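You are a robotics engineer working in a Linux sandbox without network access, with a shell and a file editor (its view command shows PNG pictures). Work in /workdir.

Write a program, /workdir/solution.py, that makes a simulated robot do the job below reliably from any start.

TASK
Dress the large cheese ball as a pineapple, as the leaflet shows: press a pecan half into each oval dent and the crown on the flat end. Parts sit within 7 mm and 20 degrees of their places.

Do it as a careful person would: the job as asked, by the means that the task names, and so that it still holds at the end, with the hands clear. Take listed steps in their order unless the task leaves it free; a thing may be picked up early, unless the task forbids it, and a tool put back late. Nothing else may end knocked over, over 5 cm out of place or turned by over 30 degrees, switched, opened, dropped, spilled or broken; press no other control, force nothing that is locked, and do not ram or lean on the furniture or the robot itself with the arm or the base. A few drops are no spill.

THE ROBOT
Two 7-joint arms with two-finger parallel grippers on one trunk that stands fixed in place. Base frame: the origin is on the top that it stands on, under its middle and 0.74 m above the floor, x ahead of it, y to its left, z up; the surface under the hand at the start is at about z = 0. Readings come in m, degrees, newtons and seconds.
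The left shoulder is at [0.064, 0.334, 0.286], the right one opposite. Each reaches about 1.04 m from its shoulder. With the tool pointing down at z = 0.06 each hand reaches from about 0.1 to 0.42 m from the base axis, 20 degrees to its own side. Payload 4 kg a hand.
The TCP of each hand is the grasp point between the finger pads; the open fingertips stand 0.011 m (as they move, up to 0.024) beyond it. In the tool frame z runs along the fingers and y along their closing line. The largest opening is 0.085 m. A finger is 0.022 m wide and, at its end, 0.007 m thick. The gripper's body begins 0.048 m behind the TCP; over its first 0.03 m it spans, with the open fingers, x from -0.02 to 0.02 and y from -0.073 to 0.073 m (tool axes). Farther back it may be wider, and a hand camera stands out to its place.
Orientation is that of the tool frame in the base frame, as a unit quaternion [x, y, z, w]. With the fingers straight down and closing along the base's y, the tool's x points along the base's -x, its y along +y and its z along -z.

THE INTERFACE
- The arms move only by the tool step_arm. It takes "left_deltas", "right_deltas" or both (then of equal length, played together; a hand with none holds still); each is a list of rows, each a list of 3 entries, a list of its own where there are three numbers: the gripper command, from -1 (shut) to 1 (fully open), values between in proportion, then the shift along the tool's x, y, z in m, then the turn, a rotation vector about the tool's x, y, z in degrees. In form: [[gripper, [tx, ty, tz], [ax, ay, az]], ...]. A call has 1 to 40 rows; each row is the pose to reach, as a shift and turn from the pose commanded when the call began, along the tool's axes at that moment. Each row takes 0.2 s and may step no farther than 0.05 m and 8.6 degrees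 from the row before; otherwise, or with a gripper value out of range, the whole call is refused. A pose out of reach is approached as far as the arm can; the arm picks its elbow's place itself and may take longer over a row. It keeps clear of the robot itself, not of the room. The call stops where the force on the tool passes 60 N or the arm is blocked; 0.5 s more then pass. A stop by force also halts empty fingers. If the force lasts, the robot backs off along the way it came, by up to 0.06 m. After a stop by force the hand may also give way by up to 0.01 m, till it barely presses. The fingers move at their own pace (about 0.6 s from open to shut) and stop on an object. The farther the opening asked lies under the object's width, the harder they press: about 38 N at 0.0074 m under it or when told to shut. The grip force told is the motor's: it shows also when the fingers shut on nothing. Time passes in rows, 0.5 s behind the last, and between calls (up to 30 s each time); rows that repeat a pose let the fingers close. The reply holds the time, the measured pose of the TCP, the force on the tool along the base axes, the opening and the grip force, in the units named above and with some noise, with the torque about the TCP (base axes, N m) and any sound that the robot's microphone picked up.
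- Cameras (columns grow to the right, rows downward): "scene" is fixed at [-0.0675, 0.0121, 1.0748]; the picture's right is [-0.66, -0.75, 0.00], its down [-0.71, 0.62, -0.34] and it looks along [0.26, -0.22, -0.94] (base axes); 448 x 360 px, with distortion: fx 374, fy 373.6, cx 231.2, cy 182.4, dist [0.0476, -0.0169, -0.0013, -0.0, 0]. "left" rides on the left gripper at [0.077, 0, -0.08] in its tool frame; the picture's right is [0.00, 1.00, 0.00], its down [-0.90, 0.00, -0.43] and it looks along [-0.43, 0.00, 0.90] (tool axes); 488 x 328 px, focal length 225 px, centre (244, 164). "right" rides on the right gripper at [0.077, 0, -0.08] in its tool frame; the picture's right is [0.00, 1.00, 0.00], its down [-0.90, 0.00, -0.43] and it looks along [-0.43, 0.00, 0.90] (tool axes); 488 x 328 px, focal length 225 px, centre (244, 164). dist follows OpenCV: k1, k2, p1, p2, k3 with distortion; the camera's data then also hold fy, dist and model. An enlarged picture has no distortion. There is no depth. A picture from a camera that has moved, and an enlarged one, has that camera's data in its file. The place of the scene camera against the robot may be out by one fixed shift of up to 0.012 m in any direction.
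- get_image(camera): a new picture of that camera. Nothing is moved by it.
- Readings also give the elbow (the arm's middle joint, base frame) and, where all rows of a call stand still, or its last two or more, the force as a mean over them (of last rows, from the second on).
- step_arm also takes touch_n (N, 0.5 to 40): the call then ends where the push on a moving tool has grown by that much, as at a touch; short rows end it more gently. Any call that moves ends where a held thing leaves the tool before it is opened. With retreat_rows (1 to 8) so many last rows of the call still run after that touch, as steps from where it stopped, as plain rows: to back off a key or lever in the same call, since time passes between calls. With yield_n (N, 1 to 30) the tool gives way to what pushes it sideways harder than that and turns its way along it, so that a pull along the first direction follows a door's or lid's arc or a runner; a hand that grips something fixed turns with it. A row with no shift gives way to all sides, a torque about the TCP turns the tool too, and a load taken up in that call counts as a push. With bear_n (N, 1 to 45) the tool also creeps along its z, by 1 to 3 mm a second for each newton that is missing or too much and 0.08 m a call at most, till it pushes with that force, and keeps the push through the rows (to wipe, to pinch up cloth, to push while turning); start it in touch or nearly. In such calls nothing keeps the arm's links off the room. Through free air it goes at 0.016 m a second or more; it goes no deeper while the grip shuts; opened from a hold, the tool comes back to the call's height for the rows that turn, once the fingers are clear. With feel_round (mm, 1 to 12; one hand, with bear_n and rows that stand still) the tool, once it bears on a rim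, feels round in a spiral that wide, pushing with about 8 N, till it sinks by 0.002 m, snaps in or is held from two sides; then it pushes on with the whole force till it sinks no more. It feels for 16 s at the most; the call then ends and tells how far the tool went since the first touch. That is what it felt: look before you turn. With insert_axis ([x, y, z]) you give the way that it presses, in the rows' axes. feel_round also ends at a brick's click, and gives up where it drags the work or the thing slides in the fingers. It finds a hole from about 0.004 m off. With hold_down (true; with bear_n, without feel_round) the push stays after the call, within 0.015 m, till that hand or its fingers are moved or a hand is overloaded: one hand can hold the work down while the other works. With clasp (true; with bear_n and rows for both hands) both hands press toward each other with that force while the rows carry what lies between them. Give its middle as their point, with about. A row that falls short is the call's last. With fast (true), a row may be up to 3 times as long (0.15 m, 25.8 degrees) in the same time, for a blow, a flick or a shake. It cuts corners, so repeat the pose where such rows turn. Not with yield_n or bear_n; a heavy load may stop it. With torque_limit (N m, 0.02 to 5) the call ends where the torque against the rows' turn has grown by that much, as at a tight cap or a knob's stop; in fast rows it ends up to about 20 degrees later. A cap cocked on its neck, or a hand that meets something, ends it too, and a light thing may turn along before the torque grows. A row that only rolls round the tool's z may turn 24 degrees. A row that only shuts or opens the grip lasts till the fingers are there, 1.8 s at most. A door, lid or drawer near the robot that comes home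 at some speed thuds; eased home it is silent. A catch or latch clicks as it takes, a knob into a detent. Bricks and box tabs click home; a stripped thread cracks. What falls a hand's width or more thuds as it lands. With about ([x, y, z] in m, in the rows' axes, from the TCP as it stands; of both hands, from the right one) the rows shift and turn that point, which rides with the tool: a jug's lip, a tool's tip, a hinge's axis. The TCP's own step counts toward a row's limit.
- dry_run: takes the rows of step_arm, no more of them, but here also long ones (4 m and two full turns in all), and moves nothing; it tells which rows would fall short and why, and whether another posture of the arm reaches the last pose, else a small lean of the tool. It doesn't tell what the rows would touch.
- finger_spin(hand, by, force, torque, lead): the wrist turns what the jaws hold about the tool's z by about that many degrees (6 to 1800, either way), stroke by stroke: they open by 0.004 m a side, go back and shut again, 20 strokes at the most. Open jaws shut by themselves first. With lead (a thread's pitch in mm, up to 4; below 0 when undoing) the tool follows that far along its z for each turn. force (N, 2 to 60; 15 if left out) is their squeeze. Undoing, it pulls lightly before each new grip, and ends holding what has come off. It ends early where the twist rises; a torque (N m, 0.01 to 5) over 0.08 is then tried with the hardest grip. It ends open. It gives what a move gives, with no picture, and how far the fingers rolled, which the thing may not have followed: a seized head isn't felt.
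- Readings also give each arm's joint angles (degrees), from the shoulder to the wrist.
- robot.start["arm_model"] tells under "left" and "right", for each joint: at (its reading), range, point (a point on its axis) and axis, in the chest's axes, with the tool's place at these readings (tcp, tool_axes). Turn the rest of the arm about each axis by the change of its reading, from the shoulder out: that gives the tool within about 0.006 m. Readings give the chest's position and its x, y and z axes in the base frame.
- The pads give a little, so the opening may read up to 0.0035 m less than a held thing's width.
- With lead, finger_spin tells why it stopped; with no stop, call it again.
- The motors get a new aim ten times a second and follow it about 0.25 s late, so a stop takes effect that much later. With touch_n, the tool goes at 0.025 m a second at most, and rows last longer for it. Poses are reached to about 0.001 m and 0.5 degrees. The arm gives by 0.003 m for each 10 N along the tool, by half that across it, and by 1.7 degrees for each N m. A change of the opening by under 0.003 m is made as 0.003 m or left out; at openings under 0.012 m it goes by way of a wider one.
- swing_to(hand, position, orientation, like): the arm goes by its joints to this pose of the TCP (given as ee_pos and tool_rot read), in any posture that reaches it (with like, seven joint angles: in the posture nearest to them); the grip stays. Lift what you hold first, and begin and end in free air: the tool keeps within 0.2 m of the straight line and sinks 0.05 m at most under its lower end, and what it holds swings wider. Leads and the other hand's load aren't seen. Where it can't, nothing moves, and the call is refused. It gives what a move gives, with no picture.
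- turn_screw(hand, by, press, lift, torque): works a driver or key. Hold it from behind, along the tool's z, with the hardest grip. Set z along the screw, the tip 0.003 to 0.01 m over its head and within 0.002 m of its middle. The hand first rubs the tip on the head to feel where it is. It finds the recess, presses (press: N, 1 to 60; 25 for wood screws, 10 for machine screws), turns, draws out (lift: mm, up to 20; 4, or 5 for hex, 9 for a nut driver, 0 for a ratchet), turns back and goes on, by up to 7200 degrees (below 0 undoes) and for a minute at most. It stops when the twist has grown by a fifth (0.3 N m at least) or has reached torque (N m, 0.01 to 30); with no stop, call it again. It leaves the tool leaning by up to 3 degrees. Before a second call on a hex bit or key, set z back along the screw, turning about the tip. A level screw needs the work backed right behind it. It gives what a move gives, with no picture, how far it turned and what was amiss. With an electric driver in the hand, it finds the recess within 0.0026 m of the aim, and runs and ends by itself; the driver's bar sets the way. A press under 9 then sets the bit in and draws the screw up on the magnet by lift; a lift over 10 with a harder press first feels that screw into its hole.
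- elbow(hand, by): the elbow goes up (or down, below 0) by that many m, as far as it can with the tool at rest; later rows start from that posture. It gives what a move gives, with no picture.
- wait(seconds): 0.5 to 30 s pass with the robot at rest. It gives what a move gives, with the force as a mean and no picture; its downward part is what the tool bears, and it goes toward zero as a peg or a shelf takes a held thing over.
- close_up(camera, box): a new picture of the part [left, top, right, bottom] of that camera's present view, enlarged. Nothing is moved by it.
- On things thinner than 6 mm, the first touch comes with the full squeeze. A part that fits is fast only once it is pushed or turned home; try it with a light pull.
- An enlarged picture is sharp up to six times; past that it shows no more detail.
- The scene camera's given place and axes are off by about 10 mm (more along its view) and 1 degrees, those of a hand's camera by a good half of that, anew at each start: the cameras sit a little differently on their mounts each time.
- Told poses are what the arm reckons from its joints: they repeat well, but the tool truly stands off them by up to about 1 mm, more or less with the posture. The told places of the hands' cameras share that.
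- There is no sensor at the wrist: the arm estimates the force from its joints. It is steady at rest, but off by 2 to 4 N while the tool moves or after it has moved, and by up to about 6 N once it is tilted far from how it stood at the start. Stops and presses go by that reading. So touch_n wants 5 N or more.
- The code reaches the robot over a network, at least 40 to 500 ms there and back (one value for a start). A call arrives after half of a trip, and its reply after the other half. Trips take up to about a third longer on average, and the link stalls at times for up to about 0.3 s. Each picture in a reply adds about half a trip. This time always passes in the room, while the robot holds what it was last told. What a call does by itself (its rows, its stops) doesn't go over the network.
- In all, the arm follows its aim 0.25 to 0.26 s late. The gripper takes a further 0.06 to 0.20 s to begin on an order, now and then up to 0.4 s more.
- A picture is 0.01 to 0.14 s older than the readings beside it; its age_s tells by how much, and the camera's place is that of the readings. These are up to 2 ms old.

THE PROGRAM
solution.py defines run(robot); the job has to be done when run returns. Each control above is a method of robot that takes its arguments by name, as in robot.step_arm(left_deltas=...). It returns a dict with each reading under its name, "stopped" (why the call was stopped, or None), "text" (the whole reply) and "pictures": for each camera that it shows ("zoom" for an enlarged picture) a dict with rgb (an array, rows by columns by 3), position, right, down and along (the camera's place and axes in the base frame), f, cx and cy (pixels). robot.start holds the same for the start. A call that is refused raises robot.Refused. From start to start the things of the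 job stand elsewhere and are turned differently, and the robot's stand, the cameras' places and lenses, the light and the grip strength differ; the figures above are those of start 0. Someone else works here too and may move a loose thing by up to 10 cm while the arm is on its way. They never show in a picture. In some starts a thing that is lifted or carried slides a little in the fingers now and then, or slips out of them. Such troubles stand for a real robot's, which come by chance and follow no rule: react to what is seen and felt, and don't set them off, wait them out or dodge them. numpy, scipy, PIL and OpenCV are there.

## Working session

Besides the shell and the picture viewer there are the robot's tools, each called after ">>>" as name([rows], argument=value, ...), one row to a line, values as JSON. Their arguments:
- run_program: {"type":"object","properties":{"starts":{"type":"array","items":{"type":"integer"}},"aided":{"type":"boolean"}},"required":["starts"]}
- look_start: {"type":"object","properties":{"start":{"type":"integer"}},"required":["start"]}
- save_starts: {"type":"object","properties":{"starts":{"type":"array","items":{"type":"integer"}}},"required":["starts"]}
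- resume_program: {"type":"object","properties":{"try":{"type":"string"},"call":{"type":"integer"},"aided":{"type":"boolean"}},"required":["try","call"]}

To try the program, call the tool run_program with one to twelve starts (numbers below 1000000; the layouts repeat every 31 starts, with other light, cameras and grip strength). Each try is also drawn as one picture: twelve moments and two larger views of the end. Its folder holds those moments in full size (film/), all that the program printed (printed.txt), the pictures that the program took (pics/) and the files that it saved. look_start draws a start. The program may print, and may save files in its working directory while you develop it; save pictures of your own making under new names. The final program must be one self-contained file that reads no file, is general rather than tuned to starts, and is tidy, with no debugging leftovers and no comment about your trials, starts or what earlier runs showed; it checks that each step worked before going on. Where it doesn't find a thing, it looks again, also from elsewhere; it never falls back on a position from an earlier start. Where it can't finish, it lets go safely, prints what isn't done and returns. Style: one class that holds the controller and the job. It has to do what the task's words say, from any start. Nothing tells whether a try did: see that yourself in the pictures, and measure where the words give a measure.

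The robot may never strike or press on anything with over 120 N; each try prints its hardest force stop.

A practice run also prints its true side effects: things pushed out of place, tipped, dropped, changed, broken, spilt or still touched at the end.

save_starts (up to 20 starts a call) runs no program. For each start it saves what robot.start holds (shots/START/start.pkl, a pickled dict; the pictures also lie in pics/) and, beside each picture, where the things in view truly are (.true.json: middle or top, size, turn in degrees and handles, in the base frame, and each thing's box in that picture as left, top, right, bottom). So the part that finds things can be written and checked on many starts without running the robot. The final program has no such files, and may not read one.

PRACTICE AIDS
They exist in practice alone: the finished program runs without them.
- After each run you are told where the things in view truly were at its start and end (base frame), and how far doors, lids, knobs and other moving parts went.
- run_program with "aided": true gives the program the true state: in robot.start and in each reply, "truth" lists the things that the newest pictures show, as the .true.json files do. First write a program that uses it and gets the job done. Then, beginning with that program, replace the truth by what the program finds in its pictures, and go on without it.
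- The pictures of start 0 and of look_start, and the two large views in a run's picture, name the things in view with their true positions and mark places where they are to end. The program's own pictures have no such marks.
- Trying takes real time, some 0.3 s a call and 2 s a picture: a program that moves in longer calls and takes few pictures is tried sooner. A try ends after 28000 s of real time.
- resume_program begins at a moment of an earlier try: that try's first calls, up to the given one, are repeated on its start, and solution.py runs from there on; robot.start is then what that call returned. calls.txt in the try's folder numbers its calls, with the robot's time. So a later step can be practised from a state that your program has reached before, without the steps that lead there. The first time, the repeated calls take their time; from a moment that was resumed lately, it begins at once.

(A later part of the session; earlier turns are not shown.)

```bash
cd /workdir; wc -l src/*.py; cat src/00_head.py src/05_init.py src/10_motion.py
```

```text
   100 src/00_head.py
    28 src/05_init.py
   502 src/10_motion.py
   125 src/20_views.py
   206 src/25_scene.py
    88 src/28_table.py
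   178 src/30_pecans.py
   197 src/40_handling.py
   391 src/50_job.py
     4 src/90_run.py
  1819 total
"""Dress the cheese ball as a pineapple: 14 pecan halves, row by row, then the crown.

Lengths are in metres. A pose is a pair (position, rotation matrix) in the base frame.
"""
from itertools import product

import cv2
import numpy as np
from scipy.ndimage import binary_fill_holes, distance_transform_edt, gaussian_filter, map_coordinates
from scipy.optimize import least_squares
from scipy.spatial.transform import Rotation

HANDS = ("left", "right")
OTHER = {"left": "right", "right": "left"}
UP = np.array([0.0, 0.0, 1.0])
DOWN = np.diag([-1.0, 1.0, -1.0])  # fingers straight down, closing along y

# The hand.
FULL_OPENING = 0.085
CAMERA_AT = np.array([0.077, 0.0, -0.08])
CAMERA_AXES = Rotation.from_matrix(np.array([[0, 1, 0], [-0.9, 0, -0.43], [-0.43, 0, 0.9]]).T).as_matrix()
AIM_OFF_FINGERS = 11  # degrees from the tool's z to the middle of the part of the picture that the fingers leave free
HAND_SPHERES = np.array([  # x, y, z, radius in the tool frame
    [0, 0, -0.078, 0.034], [0, 0.046, -0.088, 0.025], [0, -0.046, -0.088, 0.025],
    [0, 0, -0.128, 0.041], [0, 0, -0.165, 0.040], [0, 0, -0.205, 0.040], [0, 0, -0.250, 0.042],
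    [0.080, 0, -0.104, 0.026], [-0.041, 0, -0.113, 0.024],
    [0.055, 0.024, -0.164, 0.028], [0.055, -0.024, -0.164, 0.028]])

# The mast of the robot's head, as capsules: one end, other end, radius.
MAST = [((0, 0, 0), (0, 0, 0.05), 0.054), ((-0.125, 0, 0.103), (0.075, 0, 0.103), 0.031),
        ((0, 0, 0.11), (-0.16, 0, 0.80), 0.024), ((-0.16, -0.05, 0.95), (-0.16, 0.05, 0.95), 0.16)]

# The ball in the platter's frame (x towards the flat end), in the leaflet's order.
# Each dent: x, y, z in mm, then pitch and roll of its floor in degrees.
DENTS = [(-25.6, 0, 56.6, 1.6, 0), (-67.6, 0, 54.3, -8.7, 0),
         (16.4, 0, 51.8, 12.2, 0), (-109.7, 0, 43.4, -23.0, 0),
         (-46.6, 25.8, 52.8, -3.6, -17.0), (-46.6, -25.8, 52.8, -3.6, 17.0),
         (-4.6, 25.8, 51.5, 7.1, -17.2), (-4.6, -25.8, 51.5, 7.1, 17.2),
         (-88.5, 25.7, 46.2, -15.6, -19.5), (-88.5, -25.7, 46.2, -15.6, 19.5),
         (-25.6, 48.5, 42.6, 1.9, -36.3), (-25.6, -48.5, 42.6, 1.9, 36.3),
         (-67.4, 48.6, 39.6, -9.8, -38.8), (-67.4, -48.6, 39.6, -9.8, 38.8)]
STEEP = range(10, 14)  # a pecan slides out of these dents unless it sticks
DENT_RADII = (0.0165, 0.0100)
SEAT = (60.2, 0, 26.7, 60.0, 0)  # the round mark on the flat end
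BALL_TOP = (-37, 0, 56.6, 0, 0)
BALL_CENTRE = np.array([-0.032, 0.0, 0.012])
BALL_RADII = np.array([0.107, 0.068, 0.046])
PLATTER_RADII = np.array([0.18, 0.10])
# From the platter's rim outwards, and how low the fingers may go there.
PLATTER_PROFILE = (-0.02, -0.012, -0.004, 0.002, 0.003), (0.009, 0.0113, 0.0148, 0.0148, -0.0015)
BOARD_HEIGHT = 0.008

# Solids with oval sections: both radii, then rows of height and share of the radii.
# A pecan half has x along it and z out of its grooved dome.
PECAN = ((0.0153, 0.00905),
         np.array([[-0.0045, 0.96], [-0.002, 1], [0, 1], [0.0015, 0.96], [0.003, 0.79], [0.0045, 0.5]]))
# The crown without the tips of its leaves, from the middle of the tuft by which it is held.
CROWN = ((0.019, 0.019), np.array([[-0.06, 0.72], [-0.005, 1.15], [0.026, 0.6]]))
TUFT_RADIUS = 0.027
SLANTS = {0: 0, 15: 0.3, 30: 0.6, 45: 1, 60: 1.2, 75: 2, 90: 2.4, 102: 3}  # of the fingers to its axis, with their cost
CROWN_STEPS = np.r_[0.009, 0.006, 0.004, 0.003, np.arange(0.0024, -0.009, -0.0006)]
TIP_LIFT = 0.0032  # the fingertips stay this far above the base of a pecan that they hold
PECAN_STEPS = np.r_[0.007, 0.005, 0.0035, np.arange(0.0022, -0.004, -0.0007)]
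# Degrees by which the fingers may lean off a dent's normal, across and along it, with their cost.
LEANS = sorted((0.04 * across ** 2 + 0.1 * abs(along), across, along) for along in (0, 6, -6, 12, -12)
               for across in (0, 3, -3, 5, -5, 7, -7, 10, -10, 14, -14))
SPLAY = 0.002  # the fingertips stand about this much wider than the opening reads
FLIP = np.diag([1.0, -1.0, -1.0])

# The leaflet leans back from its front edge, at the far side of the table.
LEAFLET_WIDTH = 0.42
LEAFLET_LENGTH = 0.30
LEAFLET_LEAN = np.radians(28.3)
TABLE = np.array([[-0.64, -0.62], [0.19, 0.62]])  # two corners, in the leaflet's frame
FREE_ROOM = np.array([[-0.73, -0.69], [0.21, 0.95]])  # walls and furniture may stand beyond this
# Its three dark drawings of the platter: place across and up the sheet, both radii, slant in degrees.
LEAFLET_DRAWINGS = [(-0.1265, 0.0615, 0.069, 0.039, 0), (0.0255, 0.0685, 0.069, 0.029, 13),
                    (0.1515, 0.190, 0.045, 0.019, 14)]

# The map of the table.
CELL = 0.01
GRID = np.moveaxis(np.mgrid[-0.3:1.0:CELL, -1.0:1.0:CELL, 0:1], 0, -1)[:, :, 0]

# Seconds after which the robot gives up.
TIME_FOR_PECANS = 3000
TIME_FOR_CROWN = 800
TIME_FOR_REPAIRS = 800
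TIME_FOR_JOB = 5000

# What a pixel can show.
UNSEEN, ELSE, WOOD, WHITE, BLUE, CHEESE, NUT, GREEN = range(8)


class Setback(Exception):
    """A step could not be done as planned."""


class PineappleDresser:
    """Controls both arms and does the job."""


    def __init__(self, robot):
        self.robot = robot
        self.state = robot.start
        self.random = np.random.default_rng(1)
        self.chain = {hand: self.read_chain(hand) for hand in HANDS}
        self.aim = {hand: self.pose(hand) for hand in HANDS}
        self.opening = {hand: FULL_OPENING for hand in HANDS}
        self.mount_error = {camera: np.zeros(6) for camera in HANDS + ("scene",)}
        self.wood = {}  # each camera's colour of the table, as its white balance
        self.calibrated = False
        self.hands = HANDS  # those whose cameras can be trusted
        self.active = "left"  # the hand that is not parked
        self.held = None  # what the active hand holds, in which grip, and how often it may still go to the ball
        self.refused = []  # postures that a swing could not pass
        self.leaflet = None  # pose of the middle of its front edge, x towards the wall
        self.platter = None  # pose of its middle on the table
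        self.crown = None  # pose of the crown, unless it is held or lost
        self.pecans = []  # where loose pecans were last seen
        self.tried = []  # where a thing was to be taken or put down
        self.dropped = None  # where a thing last slipped out of the fingers
        self.ground = np.full(GRID.shape[:2], UNSEEN)  # what each cell of the table showed
        self.bare = np.zeros(GRID.shape[:2])  # how far round each cell the table is bare
        self.filled = set()  # the dents that hold a pecan
        self.crowned = False
        self.touched = False  # whether the crown was pressed on since the pecans were last checked
        self.deadline = TIME_FOR_PECANS

    # ------------------------------------------------------------------ geometry

    @staticmethod
    def turn(axes, degrees):
        return Rotation.from_euler(axes, degrees, degrees=True).as_matrix()

    @staticmethod
    def unit(v):
        return v / np.linalg.norm(v, axis=-1, keepdims=True)

    @staticmethod
    def heading(v):
        return np.degrees(np.arctan2(v[1], v[0]))

    @staticmethod
    def angle(a, b):
        """Degrees between two unit vectors."""
        return np.degrees(np.arccos(np.clip(a @ b, -1, 1)))

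    @staticmethod
    def twist(a, b):
        """Degrees between two orientations."""
        return np.degrees(np.arccos(np.clip(((a * b).sum() - 1) / 2, -1, 1)))

    @staticmethod
    def to_segment(points, a, b):
        a, along = np.asarray(a, float), np.subtract(b, a)
        share = np.clip((points - a) @ along / max(along @ along, 1e-12), 0, 1)
        return np.linalg.norm(points - a - share[..., None] * along, axis=-1)

    @staticmethod
    def tip_reach(opening):
        """How far the fingertips stand beyond the TCP at this opening."""
        return 0.0238 - 0.0571 * (1 - np.sqrt(1 - ((opening / 2 - 0.0046) / 0.0571) ** 2))

    @staticmethod
    def backed(pose, distance):
        """The pose drawn back along the fingers."""
        return pose[0] - distance * pose[1][:, 2], pose[1]

    @staticmethod
    def placed(frame, pose):
        """A pose given in this frame, in the frame's own surroundings."""
        return frame[0] + frame[1] @ pose[0], frame[1] @ pose[1]

    @staticmethod
    def reach(solid, directions):
        """How far a solid reaches from its middle along each of these directions of its own frame."""
        radii, profile = solid
        wide = np.hypot(radii[0] * directions[..., 0], radii[1] * directions[..., 1])
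        return (wide[..., None] * profile[:, 1] + directions[..., 2:] * profile[:, 0]).max(-1)

    @staticmethod
    def upright(axis):
        """An orientation with its z along this axis."""
        return Rotation.align_vectors([axis], [UP])[0].as_matrix()

    def leanings(self, degrees, count=8):
        """Orientations whose z leans this far from the vertical, to all sides."""
        return [self.turn("zyz", [-side, degrees, side]) for side in np.arange(count if degrees else 1) * 360 / count]

    def on_ball(self, place):
        """The pose of a dent or of the crown's seat, with z along its outward normal."""
        origin, axes = self.platter
        return origin + axes @ (np.array(place[:3]) / 1000), axes @ self.turn("yx", place[3:])

    # ------------------------------------------------------------------ kinematics

    def read_chain(self, hand):
        model, chest = self.robot.start["arm_model"][hand], np.array(self.robot.start["chest position"])
        axis = self.unit(np.array(model["axis"]))
        skew = np.array([np.cross(np.eye(3), a) for a in axis])
        limits = np.radians(model["range"])
        limits[1, 0], limits[2] = -0.6, (-2.1, 2.1)  # the elbow stays up and in front, where swings keep to their plan
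        limits[5, 0] = 0  # the wrist bends one way only, since a swing may not pass its straight position
        return {"at": np.radians(model["at"]), "limits": limits, "axis": axis,
                "skew": skew, "skew2": skew @ skew, "point": np.array(model["point"]) + chest,
                "tcp": np.array(model["tcp"]) + chest,
                "tool": Rotation.from_matrix(np.array(model["tool_axes"]).T).as_matrix()}

    def forward(self, hand, q):
        """TCP, tool axes, joint points and joint axes for each row of joint angles."""
        chain, q = self.chain[hand], np.atleast_2d(q)
        change = (q - chain["at"])[..., None, None]
        turns = np.eye(3) + np.sin(change) * chain["skew"] + (1 - np.cos(change)) * chain["skew2"]
        rot, shift = np.broadcast_to(np.eye(3), (len(q), 3, 3)), np.zeros((len(q), 3))
        points, axes = np.empty((len(q), 7, 3)), np.empty((len(q), 7, 3))
        for i in range(7):
            points[:, i] = rot @ chain["point"][i] + shift
            axes[:, i] = rot @ chain["axis"][i]
            rot = rot @ turns[:, i]
            shift = points[:, i] - rot @ chain["point"][i]
        return rot @ chain["tcp"] + shift, rot @ chain["tool"], points, axes

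    def inverse(self, hand, pose, q, steps):
        """Damped least squares from each row of q; also tells which rows reach the pose."""
        q = np.array(q, ndmin=2)
        for _ in range(steps):
            tcp, tool, points, axes = self.forward(hand, q)
            twist = Rotation.from_matrix(pose[1] @ tool.transpose(0, 2, 1)).as_rotvec()
            error = np.c_[pose[0] - tcp, 0.3 * twist]
            if np.abs(error).max() < 1e-4:
                break
            jac = np.concatenate([np.cross(axes, tcp[:, None] - points), 0.3 * axes], 2)
            gram = jac.transpose(0, 2, 1) @ jac + 1e-4 * np.eye(6)
            step = (jac @ np.linalg.solve(gram, error[..., None]))[..., 0]
            q += step * np.minimum(1, 0.4 / (np.abs(step).max(1) + 1e-9))[:, None]
        return q, np.linalg.norm(error, axis=1) < 1e-3

    def seeds(self, hand, pose):
        """Rough postures for a pose: the elbow swung about the shoulder-wrist line, the shoulder bent either way."""
        chain = self.chain[hand]
        shoulder, wrist = chain["point"][1], pose[0] - 0.309 * pose[1][:, 2]
        span = np.linalg.norm(wrist - shoulder)
        if not 0.22 < span < 0.733:
            return np.empty((0, 7))
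        line = (wrist - shoulder) / span
        along = (0.421 ** 2 - 0.314 ** 2 + span ** 2) / (2 * span)
        side = self.unit(np.cross(line, UP + [1e-3, 0, 0]))
        swivel = np.radians(np.arange(-88, 89, 11))[:, None]
        elbow = shoulder + along * line + np.sqrt(0.421 ** 2 - along ** 2) * (
            np.cos(swivel) * np.cross(side, line) + np.sin(swivel) * side)
        upper, fore = self.unit(elbow - shoulder), self.unit(wrist - elbow)
        upper, fore = np.tile(upper, (2, 1)), np.tile(fore, (2, 1))
        fingers = np.broadcast_to(pose[1][:, 2], upper.shape)
        q = np.zeros((len(upper), 7))
        links = (np.broadcast_to(UP, upper.shape), upper, fore, fingers)
        for k, sign in enumerate((np.repeat([[1], [-1]], len(swivel), 0), 1, 1)):
            axes = self.forward(hand, q)[3]
            q[:, 2 * k] = self.angle_about(axes[:, 2 * k + 1], sign * np.cross(links[k], links[k + 1]), axes[:, 2 * k])
            axes = self.forward(hand, q)[3]
            q[:, 2 * k + 1] = self.angle_about(links[k], links[k + 1], axes[:, 2 * k + 1])
        _, tool, _, axes = self.forward(hand, q)
        q[:, 6] = self.angle_about(tool[:, :, 0], np.broadcast_to(pose[1][:, 0], upper.shape), axes[:, 6])
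        return q

    @staticmethod
    def angle_about(a, b, axis):
        """Radians that turn a onto b about the axis, row by row."""
        flat = (a * b).sum(1) - (a * axis).sum(1) * (b * axis).sum(1)
        return np.arctan2((np.cross(a, b) * axis).sum(1), flat)

    def joint_room(self, hand, q):
        """Degrees to the nearest joint limit or, roughly, to a singular posture."""
        limits, (tcp, _, points, axes) = self.chain[hand]["limits"], self.forward(hand, q)
        jac = np.concatenate([np.cross(axes, tcp[:, None] - points), 0.3 * axes], 2)
        weakest = np.sqrt(np.abs(np.linalg.eigvalsh(jac.transpose(0, 2, 1) @ jac)[:, 0]))
        return np.minimum(np.degrees(np.minimum(q - limits[:, 0], limits[:, 1] - q)).min(-1), 400 * (weakest - 0.035))

    # ------------------------------------------------------------------ clearance

    def body(self, hand, q, opening):
        """The arm as spheres: 8 for the fingers and their load, then hand, wrist, forearm, elbow and upper arm."""
        tcp, tool, points, axes = self.forward(hand, q)
        half, tip = opening / 2, self.tip_reach(opening)
        fingers = [[0, s * y, z, r] for y, z, r in ((half + 0.002, tip - 0.011, 0.012),
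                                                    (half + 0.008, tip - 0.036, 0.015),
< truncated lines 298-357 >
...nimum(self.to_segment(points, foot, foot + 0.25 * UP) - 0.052,
                          np.linalg.norm(points - shoulder, axis=-1) - 0.072)

    def clearance(self, hand, q, opening, working=False, beside=None):
        """The least gap around the arm. Working fingers may come close to the work.

        beside is the posture of the other arm; without it only that arm's column counts.
        """
        centres, radii = self.body(hand, q, opening)
        work = self.to_low_things(centres)
        if working:
            work[:, :8] = 1.0
        gap = np.minimum(np.minimum(work, self.to_fixtures(centres)), self.to_column(OTHER[hand], centres))
        gap[:, :-7] = np.minimum(gap[:, :-7], self.to_column(hand, centres[:, :-7]))
        folded = np.linalg.norm(centres[:, :21, None] - centres[:, None, -9:], axis=-1) - radii[-9:]
        gap[:, :21] = np.minimum(gap[:, :21], folded.min(-1))
        if beside is not None:
            others, sizes = self.body(OTHER[hand], beside, self.opening[OTHER[hand]])
            gap = np.minimum(gap, (np.linalg.norm(centres[:, :, None] - others, axis=-1) - sizes).min(-1) - 0.012)
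        return (gap - radii).min(1)

    # ------------------------------------------------------------------ planning

    def joints(self, hand):
        return np.radians(self.state[hand + "_joint angles"])

    @staticmethod
    def between(start, end, step=0.04, degrees=8.0):
        """Evenly spaced poses on the straight way from start to end."""
        twist = Rotation.from_matrix(start[1].T @ end[1]).as_rotvec()
        count = int(np.ceil(max(np.linalg.norm(end[0] - start[0]) / step,
                                np.degrees(np.linalg.norm(twist)) / degrees, 1e-6)))
        return [(start[0] + share * (end[0] - start[0]), start[1] @ Rotation.from_rotvec(share * twist).as_matrix())
                for share in np.arange(1, count + 1) / count]

    def follow(self, hand, q, poses, opening, beside=None):
        """Track straight moves through the poses from each posture; gives the least gap and joint room."""
        gap, room = np.ones(len(q)), np.full(len(q), 180.0)
        for start, end in zip(poses, poses[1:]):
            for pose in self.between(start, end, 0.035, 14.0):
                moved, reached = self.inverse(hand, pose, q, 5)
                smooth = reached & (np.abs(moved - q).max(1) < 0.6)
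                q = moved
                gap = np.minimum(gap, self.clearance(hand, q, opening, True, beside))
                room = np.minimum(room, np.where(smooth, self.joint_room(hand, q), -1))
        return gap, room

    def plan(self, hand, poses, opening=None, start=None):
        """The best posture at poses[0] from which straight moves lead through the rest.

        Gives a dict with the hand, the poses, the posture and its cost, or None.
        """
        opening = self.opening[hand] if opening is None else opening
        start = self.joints(hand) if start is None else start
        seeds = self.seeds(hand, poses[0])
        if not len(seeds):
            return None
        seeds = seeds[self.joint_room(hand, seeds) > 0]
        q, reached = self.inverse(hand, poses[0], np.r_[[start], seeds], 12)
        q = q[reached & (self.joint_room(hand, q) > 9)]
        if len(q):
            gap = self.clearance(hand, q, opening)
            q, gap = q[gap > 0.008], gap[gap > 0.008]
        if not len(q):
            return None
        later_gap, room = self.follow(hand, q, poses, opening)
        gap, room = np.minimum(gap, later_gap), np.minimum(room, self.joint_room(hand, q))
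        change = np.abs(q - start) * [1, 1, 1, 1, 0.8, 0.8, 0.6]
        cost = (change.max(1) + 0.2 * change.sum(1) + 4 * (0.71 - self.forward(hand, q)[2][:, 3, 2])
                + 100 * np.maximum(0, 0.02 - gap) + 0.15 * np.maximum(0, 16 - room) + 0.7 * (q[:, 1] < 0)
                + 3 * self.refusals_near(q, 0.25))
        cost[(gap < 0.004) | (room < 5)] = np.inf
        best = cost.argmin()
        if np.isinf(cost[best]):
            return None
        return {"hand": hand, "poses": poses, "q": q[best], "cost": cost[best], "gap": gap[best]}

    def refusals_near(self, q, radians):
        return (np.abs(q[:, None] - np.reshape(self.refused, (-1, 7))).max(-1) < radians).sum(1)

    @staticmethod
    def cheapest(plans):
        return min((plan for plan in plans if plan), key=lambda plan: plan["cost"], default=None)

    def route(self, hand, goal):
        """Joint waypoints from the present posture to the goal (RRT-connect with shortcuts), or None."""
        start, beside, opening = self.joints(hand), self.joints(OTHER[hand]), self.opening[hand]
        ends = np.array([start, goal])
        end_gaps, end_rooms = self.clearance(hand, ends, opening, beside=beside), self.joint_room(hand, ends)
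        highest = max(-0.35, self.forward(hand, ends)[1][:, 2, 2].max() + 0.1)  # the fingers keep pointing down

        def free_part(a, b):
            q = np.linspace(a, b, int(np.abs(b - a).max() / 0.035) + 2)
            away = np.abs(q[:, None] - ends).max(-1)
            gap = np.minimum(0.028, (end_gaps - 0.002 + 0.05 * away).min(1))
            room = np.minimum(3, (end_rooms - 4 + 5 * away).min(1))
            blocked = np.flatnonzero((self.clearance(hand, q, opening, beside=beside) < gap)
                                     | (self.joint_room(hand, q) < room) | (self.forward(hand, q)[1][:, 2, 2] > highest)
                                     | (self.refusals_near(q, 0.12) > 0) & (away.min(1) > 0.2))
            return (b, True) if not len(blocked) else (q[max(blocked[0] - 2, 0)], False)

        if free_part(start, goal)[1]:
            return [goal]
        limits = self.chain[hand]["limits"] + [0.2, -0.2]
        trees = [[(start, None)], [(goal, None)]]
        for attempt in range(1500):
            spread = 0.25 + attempt / 300
            target = start + self.random.uniform() * (goal - start) + self.random.normal(0, spread, 7)
            target = np.clip(target, limits[:, 0], limits[:, 1])
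            for tree in trees if attempt % 2 else trees[::-1]:
                nearest = min(tree, key=lambda node: np.abs(node[0] - target).sum())
                target, joined = free_part(nearest[0], target)
                tree.append((target, nearest))
            if joined:
                break
        else:
            return None
        halves = [[], []]
        for half, tree in zip(halves, trees):
            node = tree[-1]
            while node:
                half.append(node[0])
                node = node[1]
        path = halves[0][::-1] + halves[1][1:]
        path = [a + share * (b - a) for a, b in zip(path, path[1:]) for share in (0, 1 / 3, 2 / 3)] + [goal]
        waypoints, here = [], 0
        while here < len(path) - 1:
            here = next(k for k in range(len(path) - 1, here, -1)
                        if k == here + 1 or free_part(path[here], path[k])[1])
            waypoints.append(path[here])
        return waypoints

    def hops(self, hand, a, b):
        """Split a joint move into hops in which the tool stays near a straight line."""
        tcp = self.forward(hand, np.linspace(a, b, 12))[0]
        sag = min(tcp[0, 2], tcp[-1, 2]) - tcp[:, 2].min()
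        if np.abs(b - a).max() < 1.6 and sag < 0.025 and self.to_segment(tcp, tcp[0], tcp[-1]).max() < 0.1:
            return [b]
        return self.hops(hand, a, (a + b) / 2) + self.hops(hand, (a + b) / 2, b)

    # ------------------------------------------------------------------ moving

    def pose(self, hand):
        return (np.array(self.state[hand + "_ee_pos"]),
                Rotation.from_quat(self.state[hand + "_tool_rot"]).as_matrix())

    def swing(self, hand, pose, q):
        try:
            self.state = self.robot.swing_to(hand=hand, position=pose[0].tolist(), like=np.degrees(q).tolist(),
                                             orientation=Rotation.from_matrix(pose[1]).as_quat().tolist())
        except self.robot.Refused as refusal:
            self.refused += [q, (q + self.joints(hand)) / 2]
            raise Setback(f"swing refused: {refusal}") from refusal
        self.aim[hand] = pose
        self.check_arrival(hand, 0.004)
        if np.abs(self.joints(hand) - q).max() > 0.6:
            raise Setback(f"the {hand} arm took another posture")

    def is_holding(self, hand):
        return self.state[hand + "_grip_width"] > self.opening[hand] + 0.0009

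    def check_arrival(self, hand, within):
        position, axes = self.pose(hand)
        if self.held and not self.is_holding(self.held["hand"]):
            self.held, self.dropped, self.aim[hand] = None, self.pose(self.active)[0] * [1, 1, 0], (position, axes)
            self.map_ground(self.dropped, 0.2, UNSEEN)
            raise Setback("it slipped out of the fingers")
        off = np.linalg.norm(position - self.aim[hand][0])
        if self.state["stopped"] or off > within or self.twist(axes, self.aim[hand][1]) > 3.5:
            self.aim[hand] = position, axes
            raise Setback(f"the {hand} hand did not arrive: {self.state['stopped'] or 'it fell short'}")

    def go(self, plan):
        """Bring the arm to the first pose of a plan, with the other arm out of its way."""
        hand, goal = plan["hand"], plan["q"]
        gap = self.least_gap(plan, self.joints(OTHER[hand]))
        if self.active == OTHER[hand] or gap < 0.025 and gap < self.least_gap(plan) - 0.004:
            self.park(OTHER[hand], plan)
        self.active = hand
        waypoints = self.route(hand, goal)
        if waypoints is None:
            self.park(OTHER[hand], plan)
            waypoints = self.route(hand, goal)
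        self.travel(hand, waypoints, plan["poses"][0])

    def travel(self, hand, waypoints, pose):
        if waypoints is None:
            raise Setback(f"no free way for the {hand} arm")
        path = [self.joints(hand)] + waypoints
        hops = [q for a, b in zip(path, path[1:]) for q in self.hops(hand, a, b)]
        for q in hops[:-1]:
            tcp, tool = self.forward(hand, q)[:2]
            self.swing(hand, (tcp[0], tool[0]), q)
        self.swing(hand, pose, hops[-1])

    def least_gap(self, plan, beside=None):
        """The least gap all through a plan, with the other arm in the posture beside."""
        hand, q, opening = plan["hand"], plan["q"][None], self.opening[plan["hand"]]
        return min(self.clearance(hand, q, opening, True, beside)[0],
                   self.follow(hand, q, plan["poses"], opening, beside)[0][0])

    def park(self, hand, wanted=None):
        """Fold the arm up beside its column, where it leaves room for the other arm's plan."""
        side, shoulder = (1 if hand == "left" else -1), self.chain[hand]["point"][1]
        plans = []
        for bearing, penalty in ((75, 0), (105, 0.5), (45, 1), (135, 2), (10, 3), (-25, 4)):
            outward = self.turn("z", side * bearing)
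            position = shoulder + outward @ [0.28, 0, 0.07]
            plan = self.cheapest(self.plan(hand, [(position, outward @ self.turn("z", roll) @ DOWN)])
                                 for roll in (0, 90, -90, 180))
            if plan and plan["gap"] > 0.03:
                gap = self.least_gap(wanted, plan["q"]) if wanted else 1
                if gap > 0.003:
                    plans.append(dict(plan, cost=plan["cost"] + 1.5 * penalty + 1000 * max(0, 0.025 - gap)))
        for plan in sorted(plans, key=lambda plan: plan["cost"]):
            waypoints = self.route(hand, plan["q"])
            if waypoints:
                return self.travel(hand, waypoints, plan["poses"][0])
        raise Setback(f"nowhere to park the {hand} arm")

    def glide(self, hand, *poses, opening=None, step=0.03, rest=1, within=0.003, **options):
        """Move straight through the poses, then rest for some rows; without poses only the fingers move."""
        if opening is not None:
            self.opening[hand] = opening
        start = self.aim[hand]
        path = [p for a, b in zip((start,) + poses, poses) for p in self.between(a, b, step)]
        path += [poses[-1] if poses else start] * rest
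        command = 2 * self.opening[hand] / FULL_OPENING - 1
        for first in range(0, len(path), 40):
            origin, axes = self.aim[hand]
            part = path[first:first + 40]
            rows = [[command, (axes.T @ (position - origin)).tolist(),
                     Rotation.from_matrix(axes.T @ tool).as_rotvec(degrees=True).tolist()] for position, tool in part]
            try:
                self.state = self.robot.step_arm(**{hand + "_deltas": rows}, **options)
            except self.robot.Refused as refusal:
                raise Setback(f"move refused: {refusal}") from refusal
            self.aim[hand] = part[-1]
            self.check_arrival(hand, within)

    def set_opening(self, hand, opening):
        if abs(opening - self.opening[hand]) > 1e-4:
            self.glide(hand, opening=opening, rest=4, within=0.012)
        return self.state[hand + "_grip_width"]

    def grasp(self, hand, grip):
        """Close the fingers no harder than needed: a hard grip squashes a pecan, and jolts the ball in pressing."""
        for opening in grip["width"] - grip["squeeze"] - 0.0009 * np.arange(5):
            if self.opening[hand] < opening + 0.0035:
                self.set_opening(hand, opening + 0.0055)
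            if self.set_opening(hand, opening) > opening + 0.0012 and self.state[hand + "_grip_force"] > 4.2:
                return
        raise Setback("the fingers closed on nothing")

    def feel_to(self, hand, pose):
        """Move slowly to the pose; tells whether the hand got there without meeting anything."""
        held = self.held
        try:
            self.glide(hand, pose, touch_n=10)
        except Setback:
            if held is not self.held:
                raise
            return False
        return True

    def press(self, hand, pose, normal, heights, force, lag=0.006):
        """Step down through these heights over the pose till the push has grown by force or the hand lags behind.

        Tells whether that happened. Well above the pose it takes a clearer push, since the reading wanders.
        """
        pushes = []
        for height in heights:
            self.glide(hand, (pose[0] + height * normal, pose[1]), rest=3, within=0.012)
            pushes.append(normal @ self.state[hand + "_contact_force"])
            if (pushes[-1] - np.median(pushes) > force + 1500 * max(0, height - 0.0015)
                    or (self.pose(hand)[0] - self.aim[hand][0]) @ normal > lag):
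                return True
        return False

    def withdraw(self, hand, *poses):
        """Back away from the work through the poses, also where such a move is stopped once."""
        for pose in poses:
            try:
                self.glide(hand, pose, within=0.012)
            except Setback:
                self.glide(hand, pose, within=0.012)
```

```bash
cd /workdir; cat src/50_job.py src/90_run.py
```

```text
    # ------------------------------------------------------------------ the pecans

    def seating_plan(self, hand, index):
        """A plan to hold a pecan into a dent; the fingers lean off its normal only where the arm needs that."""
        place, axes = self.pecan_place(index)
        if index in STEEP:  # a little downhill, so that the upper finger keeps off the next row
            place = place - np.copysign(0.0015, axes[2, 1]) * axes[:, 1]
        leans = [(cost, self.turn("xy", lean)) for cost, *lean in LEANS]
        plans = []
        for cost, leaning in [(0, self.held["grip"]["leaning"])] if self.held else leans:
            if any(plan["awkward"] < cost for plan in plans):
                break
            for grip in self.plain_grips(leaning):
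                tool = self.placed((place, axes), grip["pose"])
                above = self.backed(tool, 0.018)
                plan = self.plan(hand, [(self.backed(tool, 0.028)[0] + 0.026 * UP, tool[1]), above, tool], 0.022)
                if plan:
                    awkward = cost + 150 * max(0, 0.016 - plan["gap"])
                    plans.append(dict(plan, leaning=leaning, awkward=awkward, cost=plan["cost"] + 2 * awkward))
        return self.cheapest(plans)

    def seating_plans(self, index):
        """The plans of the hands that are about equally fit for this dent."""
        plans = [plan for plan in (self.seating_plan(hand, index) for hand in self.hands) if plan]
        if not plans:
            raise Setback("the dent is out of reach")
        return [plan for plan in plans if plan["awkward"] < min(other["awkward"] for other in plans) + 0.7]

    def seating_grips(self, plans, gaps=(0.006,)):
        return [dict(grip, hand=plan["hand"], later=3 * plan["awkward"])
                for plan in plans for grip in self.plain_grips(plan["leaning"], gaps)]

    def choose_pecan(self, index, hands):
        """The loose pecan to try next: fallen ones first, and last those beside the platter, which both hands reach."""
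        def order(pecan):
            if self.to_platter_rim(pecan) < 0:
                off = [np.linalg.norm(pecan - self.pecan_place(dent)[0]) for dent in range(len(DENTS))]
                waiting = min(off) < 0.008 and np.argmin(off) != index
                return self.tries_at(pecan) + (2 if waiting else -2)
            reaching = [hand for hand in hands if np.linalg.norm(pecan - self.chain[hand]["point"][1]) < 0.7]
            return (self.tries_at(pecan) + 0.7 * (not reaching) + 0.15 * (self.active not in reaching)
                    - 0.5 * np.linalg.norm(pecan - self.platter[0]))

        def fewest_tries():
            return min(map(self.tries_at, self.pecans), default=4)

        patience = 2 if len(self.pecans) + len(self.filled) >= len(DENTS) else 0
        while fewest_tries() > patience and self.look_further():
            pass
        if fewest_tries() in (4, 9):
            self.ground[:] = UNSEEN
            while fewest_tries() > 2 and self.look_further(0.28):
                pass
        if not self.pecans:
            raise Setback("no loose pecan is seen")
        return min(self.pecans, key=order)

    def shift_pecan(self, pecan, plans):
        """Turn a pecan over, or lay it flat where it can be taken for one of these seating plans."""
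        pose = pecan["pose"]
        upside_down = pose[1][2, 2] < 0
        if abs(pose[1][2, 1]) > 0.85:
            plan = self.taking_plan(pecan, self.edge_grips(pose))
        else:
            plan = upside_down and pecan["flat"] and self.taking_plan(pecan, self.flipping_grips())
        side = FLIP if upside_down and not plan else np.eye(3)
        plan = plan or self.taking_plan(pecan, self.shifting_grips(side))
        if not plan:
            if self.to_crown(pose[0] + 0.05 * UP) < 0.1 and not self.crowned:
                return self.shift_crown(self.measure_crown(), self.crowning_ways())
            raise Setback("no grip fits the pecan")
        self.take(plan, pecan)
        grips = self.flipping_grips() if side is FLIP else self.seating_grips(plans)
        self.put_down(lambda spot: self.taking_plan({"solid": PECAN, "pose": self.placed(spot, (0.0045 * UP, side))},
                                                    grips))

    def pecan_place(self, index):
        return self.backed(self.on_ball(DENTS[index]), -0.0045)

    def is_seated(self, pose, index):
        """Whether a pecan at this pose lies well within what is allowed."""
        place, axes = self.pecan_place(index)
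        turned = min(self.twist(pose[1], axes @ self.turn("z", yaw)) for yaw in (0, 180))
        return np.linalg.norm(pose[0] - place) < 0.0052 and turned < 13

    def press_home(self, plan, index, pecan):
        """From hovering, press on the pecan in a dent with the shut fingertips, and check that it stays.

        One that stays in a steep dent sticks already.
        """
        hand, (hover, _, (_, axes)) = plan["hand"], plan["poses"]
        if index not in STEEP:
            normal = self.on_ball(DENTS[index])[1][:, 2]
            top = pecan[0] + 0.0045 * normal - self.tip_reach(0) * axes[:, 2], axes
            self.set_opening(hand, 0)
            felt = self.press(hand, top, normal, np.arange(0.005, -0.0061, -0.001), 5, 0.0035)
            self.withdraw(hand, hover)
            self.set_opening(hand, 0.03)
            if not felt or not self.pecan_in(hand, index):
                raise Setback("the pecan did not stay in its dent")
        self.filled.add(index)
        self.forget_pecan(pecan[0])

    def pecan_in(self, hand, index):
        """The pose of the pecan that the hand's camera sees well seated in a dent, dome up, or None."""
        dent, place = self.on_ball(DENTS[index]), self.pecan_place(index)
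        sighting = self.sight(self.photo(hand, place[0], 0.028), PECAN, place[0], 0.012)
        if not sighting or not sighting["grooved"]:
            return None
        pose, misfit = self.fit_solid(PECAN, [sighting], place, dent, True)
        return pose if misfit < 0.9 and self.is_seated(pose, index) else None

    def hover_at_ball(self, planner):
        """Go to the first pose of a plan; if the platter has moved, measure it and plan anew. Gives the plan."""
        for again in (False, True):
            plan = planner()
            if not plan:
                raise Setback("that place on the ball is out of reach")
            self.go(plan)
            if again or self.platter_stands(self.photo(plan["hand"])):
                return plan
            self.locate_platter()

    def pecan_between_fingers(self, hand, index):
        """Where the pecan at a dent shows, in the dent's frame."""
        place, axes = self.pecan_place(index)
        sighting = self.sight(self.photo(hand, place, 0.028), PECAN, place, 0.012)
        if not sighting:
            raise Setback("no pecan shows between the fingers")
        eye, ray = (sighting["eye"] - place) @ axes, sighting["ray"] @ axes
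        return eye - ray * eye[2] / ray[2]

    def lay_in(self, hand, index, tool, force):
        """Press the held pecan into its dent and open the fingers a little; tells whether it stays there.

        If it does not stick it slides onto the lower finger; then it is gripped again.
        """
        axes, held = self.on_ball(DENTS[index])[1], self.held
        self.press(hand, tool, axes[:, 2], PECAN_STEPS, force, 0.0008 + 0.0003 * force)
        touching, before = self.pose(hand)[0], self.pecan_between_fingers(hand, index)
        self.held = None
        self.glide(hand, opening=self.state[hand + "_grip_width"] + 0.004, rest=8, within=0.012)
        along, across, _ = self.pecan_between_fingers(hand, index) - before
        if index in STEEP and 0.0004 < -across * np.sign(axes[2, 1]) < 0.0009:  # it may lean on the lower finger
            self.glide(hand, (self.aim[hand][0] + np.copysign(0.001, across) * axes[:, 1], tool[1]), rest=4,
                       within=0.012)
            along, across, _ = self.pecan_between_fingers(hand, index) - before
        if abs(across) < 0.0009 and abs(along) < 0.002:
            return True
        self.glide(hand, (touching + along * axes[:, 0] - 0.0003 * axes[:, 2], tool[1]), rest=2, within=0.012)
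        self.grasp(hand, held["grip"])
        self.held = held
        self.glide(hand, (tool[0] + PECAN_STEPS[0] * axes[:, 2], tool[1]), step=0.003, rest=0, within=0.012)
        return False

    def seat_pecan(self, index):
        """Lay the held pecan into its dent, let go and press it home."""
        hand = self.held["hand"]
        plan = self.hover_at_ball(lambda: self.seating_plan(hand, index))
        hover, above, tool = plan["poses"]
        self.glide(hand, above, rest=0, within=0.012)
        if not any(self.lay_in(hand, index, tool, force) for force in (2.5, 2.5, 2, 3.5) * 2):
            raise Setback("the pecan does not stick")
        self.glide(hand, self.backed(self.aim[hand], 0.009), step=0.003, rest=0, within=0.012)
        self.withdraw(hand, above, hover)
        pecan = self.pecan_in(hand, index)
        if not pecan:
            raise Setback("the pecan does not lie well in its dent")
        self.press_home(plan, index, pecan)

    def fill_dent(self, index):
        """One try to fill a dent; it may end with a pecan only brought into a better place."""
        if self.holds(PECAN):
            return self.seat_pecan(index)
        plans = self.seating_plans(index)
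        self.tried.append(self.choose_pecan(index, [plan["hand"] for plan in plans]))
        pecan = self.inspect(PECAN, self.tried[-1])
        place = self.tried[-1] = pecan["pose"][0]
        if any(self.is_seated(pecan["pose"], other) for other in self.filled):
            return self.forget_pecan(place)
        if self.is_seated(pecan["pose"], index):
            plan = self.cheapest(plans)
            self.go(plan)
            return self.press_home(plan, index, pecan["pose"])
        ready = pecan["flat"] and pecan["pose"][1][2, 2] > 0
        plan = ready and self.taking_plan(pecan, self.seating_grips(plans, (0.006, 0.0035, 0.002)))
        if plan:
            self.take(plan, pecan, for_ball=True)
            self.seat_pecan(index)
        elif not ready or self.tries_at(place) > 1 or all(map(self.tries_at, self.pecans)):
            self.shift_pecan(pecan, plans)

    def firm_up(self, index):
        """Press a seated pecan once more, since the fingers may have loosened it while laying its neighbours."""
        self.holds(None)
        hand = min(self.seating_plans(index), key=lambda plan: plan["cost"] + 3 * (plan["hand"] != self.active))["hand"]
        self.set_opening(hand, 0.03)
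        plan = self.hover_at_ball(lambda: self.seating_plan(hand, index))
        pecan = self.pecan_in(hand, index)
        self.filled.discard(index)
        if not pecan:
            raise Setback("a pecan has left its place")
        self.press_home(plan, index, pecan)

    def look_over(self):
        """Look at the seated pecans from both sides and from above, and go to those that seem out of place."""
        self.holds(None)
        doubtful = set(self.filled)
        for side in (1, 0, -1):
            place, axes = self.on_ball((-45, 30 * side, 50, 0, -25 * side))
            hand = self.look_at(place, 0.2, self.hands, normal=axes[:, 2], lean=24)
            doubtful -= {index for index in doubtful
                         if hand and np.sign(DENTS[index][1]) == side and self.pecan_in(hand, index)}
        for index in sorted(doubtful):
            self.attempt(self.firm_up, index)
        return not doubtful

    # ------------------------------------------------------------------ the crown

    def crowning_plan(self, hand, slant, roll):
        """A plan to hold the crown onto the flat end in this grip, and to draw the open fingers back."""
        seat, plans = self.on_ball(SEAT), []
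        normal = seat[1][:, 2]
        for side in (180, 165, 195, 150, 210, 130, 230):
            tool = _, axes = self.placed(self.backed(seat, -0.059), self.crown_grip(roll, slant, side))
            before = tool[0] + 0.015 * normal, axes
            poses = [(before[0] + 0.02 * normal + 0.03 * UP, axes), before, tool, before, self.backed(before, 0.065)]
            plan = self.over_platter(self.finger_room(tool, 2 * TUFT_RADIUS, 0.008)) and self.plan(hand, poses, 0.07)
            if plan:
                plans.append(dict(plan, cost=plan["cost"] + abs(side - 180) / 50))
        return self.cheapest(plans)

    def crowning_ways(self):
        """What crowning costs for each hand, slant and roll in which it can be done."""
        plans = {way: self.crowning_plan(*way) for way in product(self.hands, SLANTS, (0, 180))}
        return {way: 0.5 * plan["cost"] for way, plan in plans.items() if plan}

    def crown_taking_plan(self, crown, ways):
        return self.taking_plan(crown, [dict(grip, hand=hand, later=ways[hand, slant, roll])
                                        for grip in self.crown_grips(crown["pose"]) for hand, slant, roll in ways
                                        if (slant, roll) == (grip["slant"], grip["roll"])])

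    def shift_crown(self, crown, ways):
        """Bring the crown to a free spot from which it can be taken to the ball in one of these ways."""
        plan = self.taking_plan(crown, self.crown_grips(crown["pose"]))
        if not plan:
            raise Setback("no grip fits the crown")
        self.take(plan, crown)
        resting = (0.06 * UP, np.eye(3)) if plan["grip"]["slant"] <= 60 else (TUFT_RADIUS * UP, crown["pose"][1])
        self.put_down(lambda spot: all(np.linalg.norm(spot[0] - pecan) > 0.12 for pecan in self.pecans)
                      and self.crown_taking_plan({"solid": CROWN, "pose": self.placed(spot, resting)}, ways))

    def measure_crown(self):
        """Inspect the crown, after a search if its place is not known."""
        for distance in (0.42, 0.34):
            if self.crown is None:
                self.note_crown(self.photo("scene"))
            while self.crown is None and self.look_further(distance):
                pass
            if self.crown:
                crown = self.inspect(CROWN, self.crown[0])
                self.crown = crown["pose"]
                return crown
            self.ground[:] = UNSEEN
        raise Setback("the crown is not seen")

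    def crown_error(self):
        """How far the crown is from the middle of the flat end; infinite unless it stands on that."""
        seat = self.on_ball(SEAT)
        offset = (self.backed(self.crown, 0.03)[0] - seat[0]) @ seat[1]
        on_seat = abs(offset[2] - 0.029) < 0.008 and self.angle(self.crown[1][:, 2], seat[1][:, 2]) < 9
        return np.linalg.norm(offset[:2]) if on_seat else np.inf

    def press_crown(self):
        """Press the held crown onto the flat end, and keep pushing while the fingers open."""
        hand, grip = self.held["hand"], self.held["grip"]
        _, before, tool, _, clear = self.hover_at_ball(
            lambda: self.crowning_plan(hand, grip["slant"], grip["roll"]))["poses"]
        seat = self.on_ball(SEAT)
        normal = seat[1][:, 2]
        self.touched = True
        self.glide(hand, before)
        self.press(hand, tool, normal, CROWN_STEPS, 3)
        self.held, self.crown = None, (seat[0] + 0.059 * normal, seat[1])
        further = self.aim[hand][0] - 0.001 * normal, tool[1]
        self.glide(hand, further, opening=0.07, step=0.001, rest=3, within=0.012)
        self.glide(hand, before, step=0.003, within=0.012)
        self.withdraw(hand, clear)

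    def put_on_crown(self, tries):
        """One try to put the crown on; it counts once the crown is seen to stay there."""
        if self.holds(CROWN):
            return self.press_crown()
        crown, allowed = self.measure_crown(), min(0.004 + 0.0003 * tries, 0.006)
        if self.crown_error() < 0.015:
            self.locate_platter()
            self.crown = crown["pose"]
        if self.crown_error() <= allowed:
            self.crowned = True
            return
        ways = self.crowning_ways()
        plan = self.crown_taking_plan(crown, ways)
        if plan:
            self.take(plan, crown, for_ball=True)
            self.press_crown()
        else:
            self.shift_crown(crown, ways)

    # ------------------------------------------------------------------ the job

    def has_time(self):
        return self.state["t"] < self.deadline

    def get_bearings(self):
        views = [self.as_view(camera, picture) for camera, picture in self.robot.start["pictures"].items()]
        self.find_leaflet(views)
        self.find_platter(views)
        for view in views:
            if view["camera"] in HANDS:
                self.take_note(view)
            self.note_crown(view)
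        while self.crown is None and self.look_further(0.42):
            pass

    def recover(self):
        """After a setback: get clear of the work and, if the hand was at the platter, look that over."""
        hand = self.active
        pose = self.aim[hand] = self.pose(hand)
        if self.to_low_things(self.backed(pose, -0.02)[0]) < 0.025:
            if not self.held and self.is_holding(hand):
                self.set_opening(hand, min(self.state[hand + "_grip_width"] + 0.007, FULL_OPENING))
            self.withdraw(hand, *self.way_to(pose)[1::-1])
        if self.calibrated and self.to_platter_rim(pose[0]) < 0.04 and self.has_time():
            self.locate_platter()

    def attempt(self, step, *arguments):
        """Run a step and give its result; after a setback, make ready for the next one."""
        for action in (lambda: step(*arguments), self.recover, self.recover, self.recover):
            try:
                return action()
            except (Setback, ValueError, self.robot.Refused) as setback:
                print(f"Setback: {setback}.")

    def fill_dents(self):
        for index in range(len(DENTS)):
            for _ in range(15):
                if index not in self.filled and self.has_time():
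                    self.attempt(self.fill_dent, index)

    def firm_all(self):
        for index in sorted(self.filled):
            self.attempt(self.firm_up, index)

    def crown_ball(self):
        """Put the crown on; tells whether it was on already, so that nothing has been touched."""
        self.crowned, self.deadline = False, self.state["t"] + TIME_FOR_CROWN
        self.touched = False
        for tries in range(20):
            if not self.crowned and self.has_time():
                self.attempt(self.put_on_crown, tries)
        self.deadline = self.state["t"] + TIME_FOR_REPAIRS
        return not self.touched

    def finish(self):
        """Empty the hand, take it away and tell what is not done."""
        for _ in range(3):
            self.attempt(self.holds, None)
        self.attempt(self.park, self.active)
        empty = [index + 1 for index in range(len(DENTS)) if index not in self.filled]
        if empty:
            print(f"Not done: no pecan sits in dents {empty}.")
        if not self.crowned:
            print("Not done: the crown does not sit on the flat end.")

    def dress(self):
        self.get_bearings()
        for _ in range(3):
            if not self.calibrated or len(self.hands) < 2:
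                self.attempt(self.calibrate)
        self.fill_dents()
        self.firm_all()
        for _ in range(7):
            self.fill_dents()
            if not self.crown_ball():
                self.firm_all()
            elif self.attempt(self.look_over) and self.crowned and len(self.filled) == len(DENTS):
                break
            if self.state["t"] > TIME_FOR_JOB:
                break
        self.finish()


def run(robot):
    PineappleDresser(robot).dress()
```

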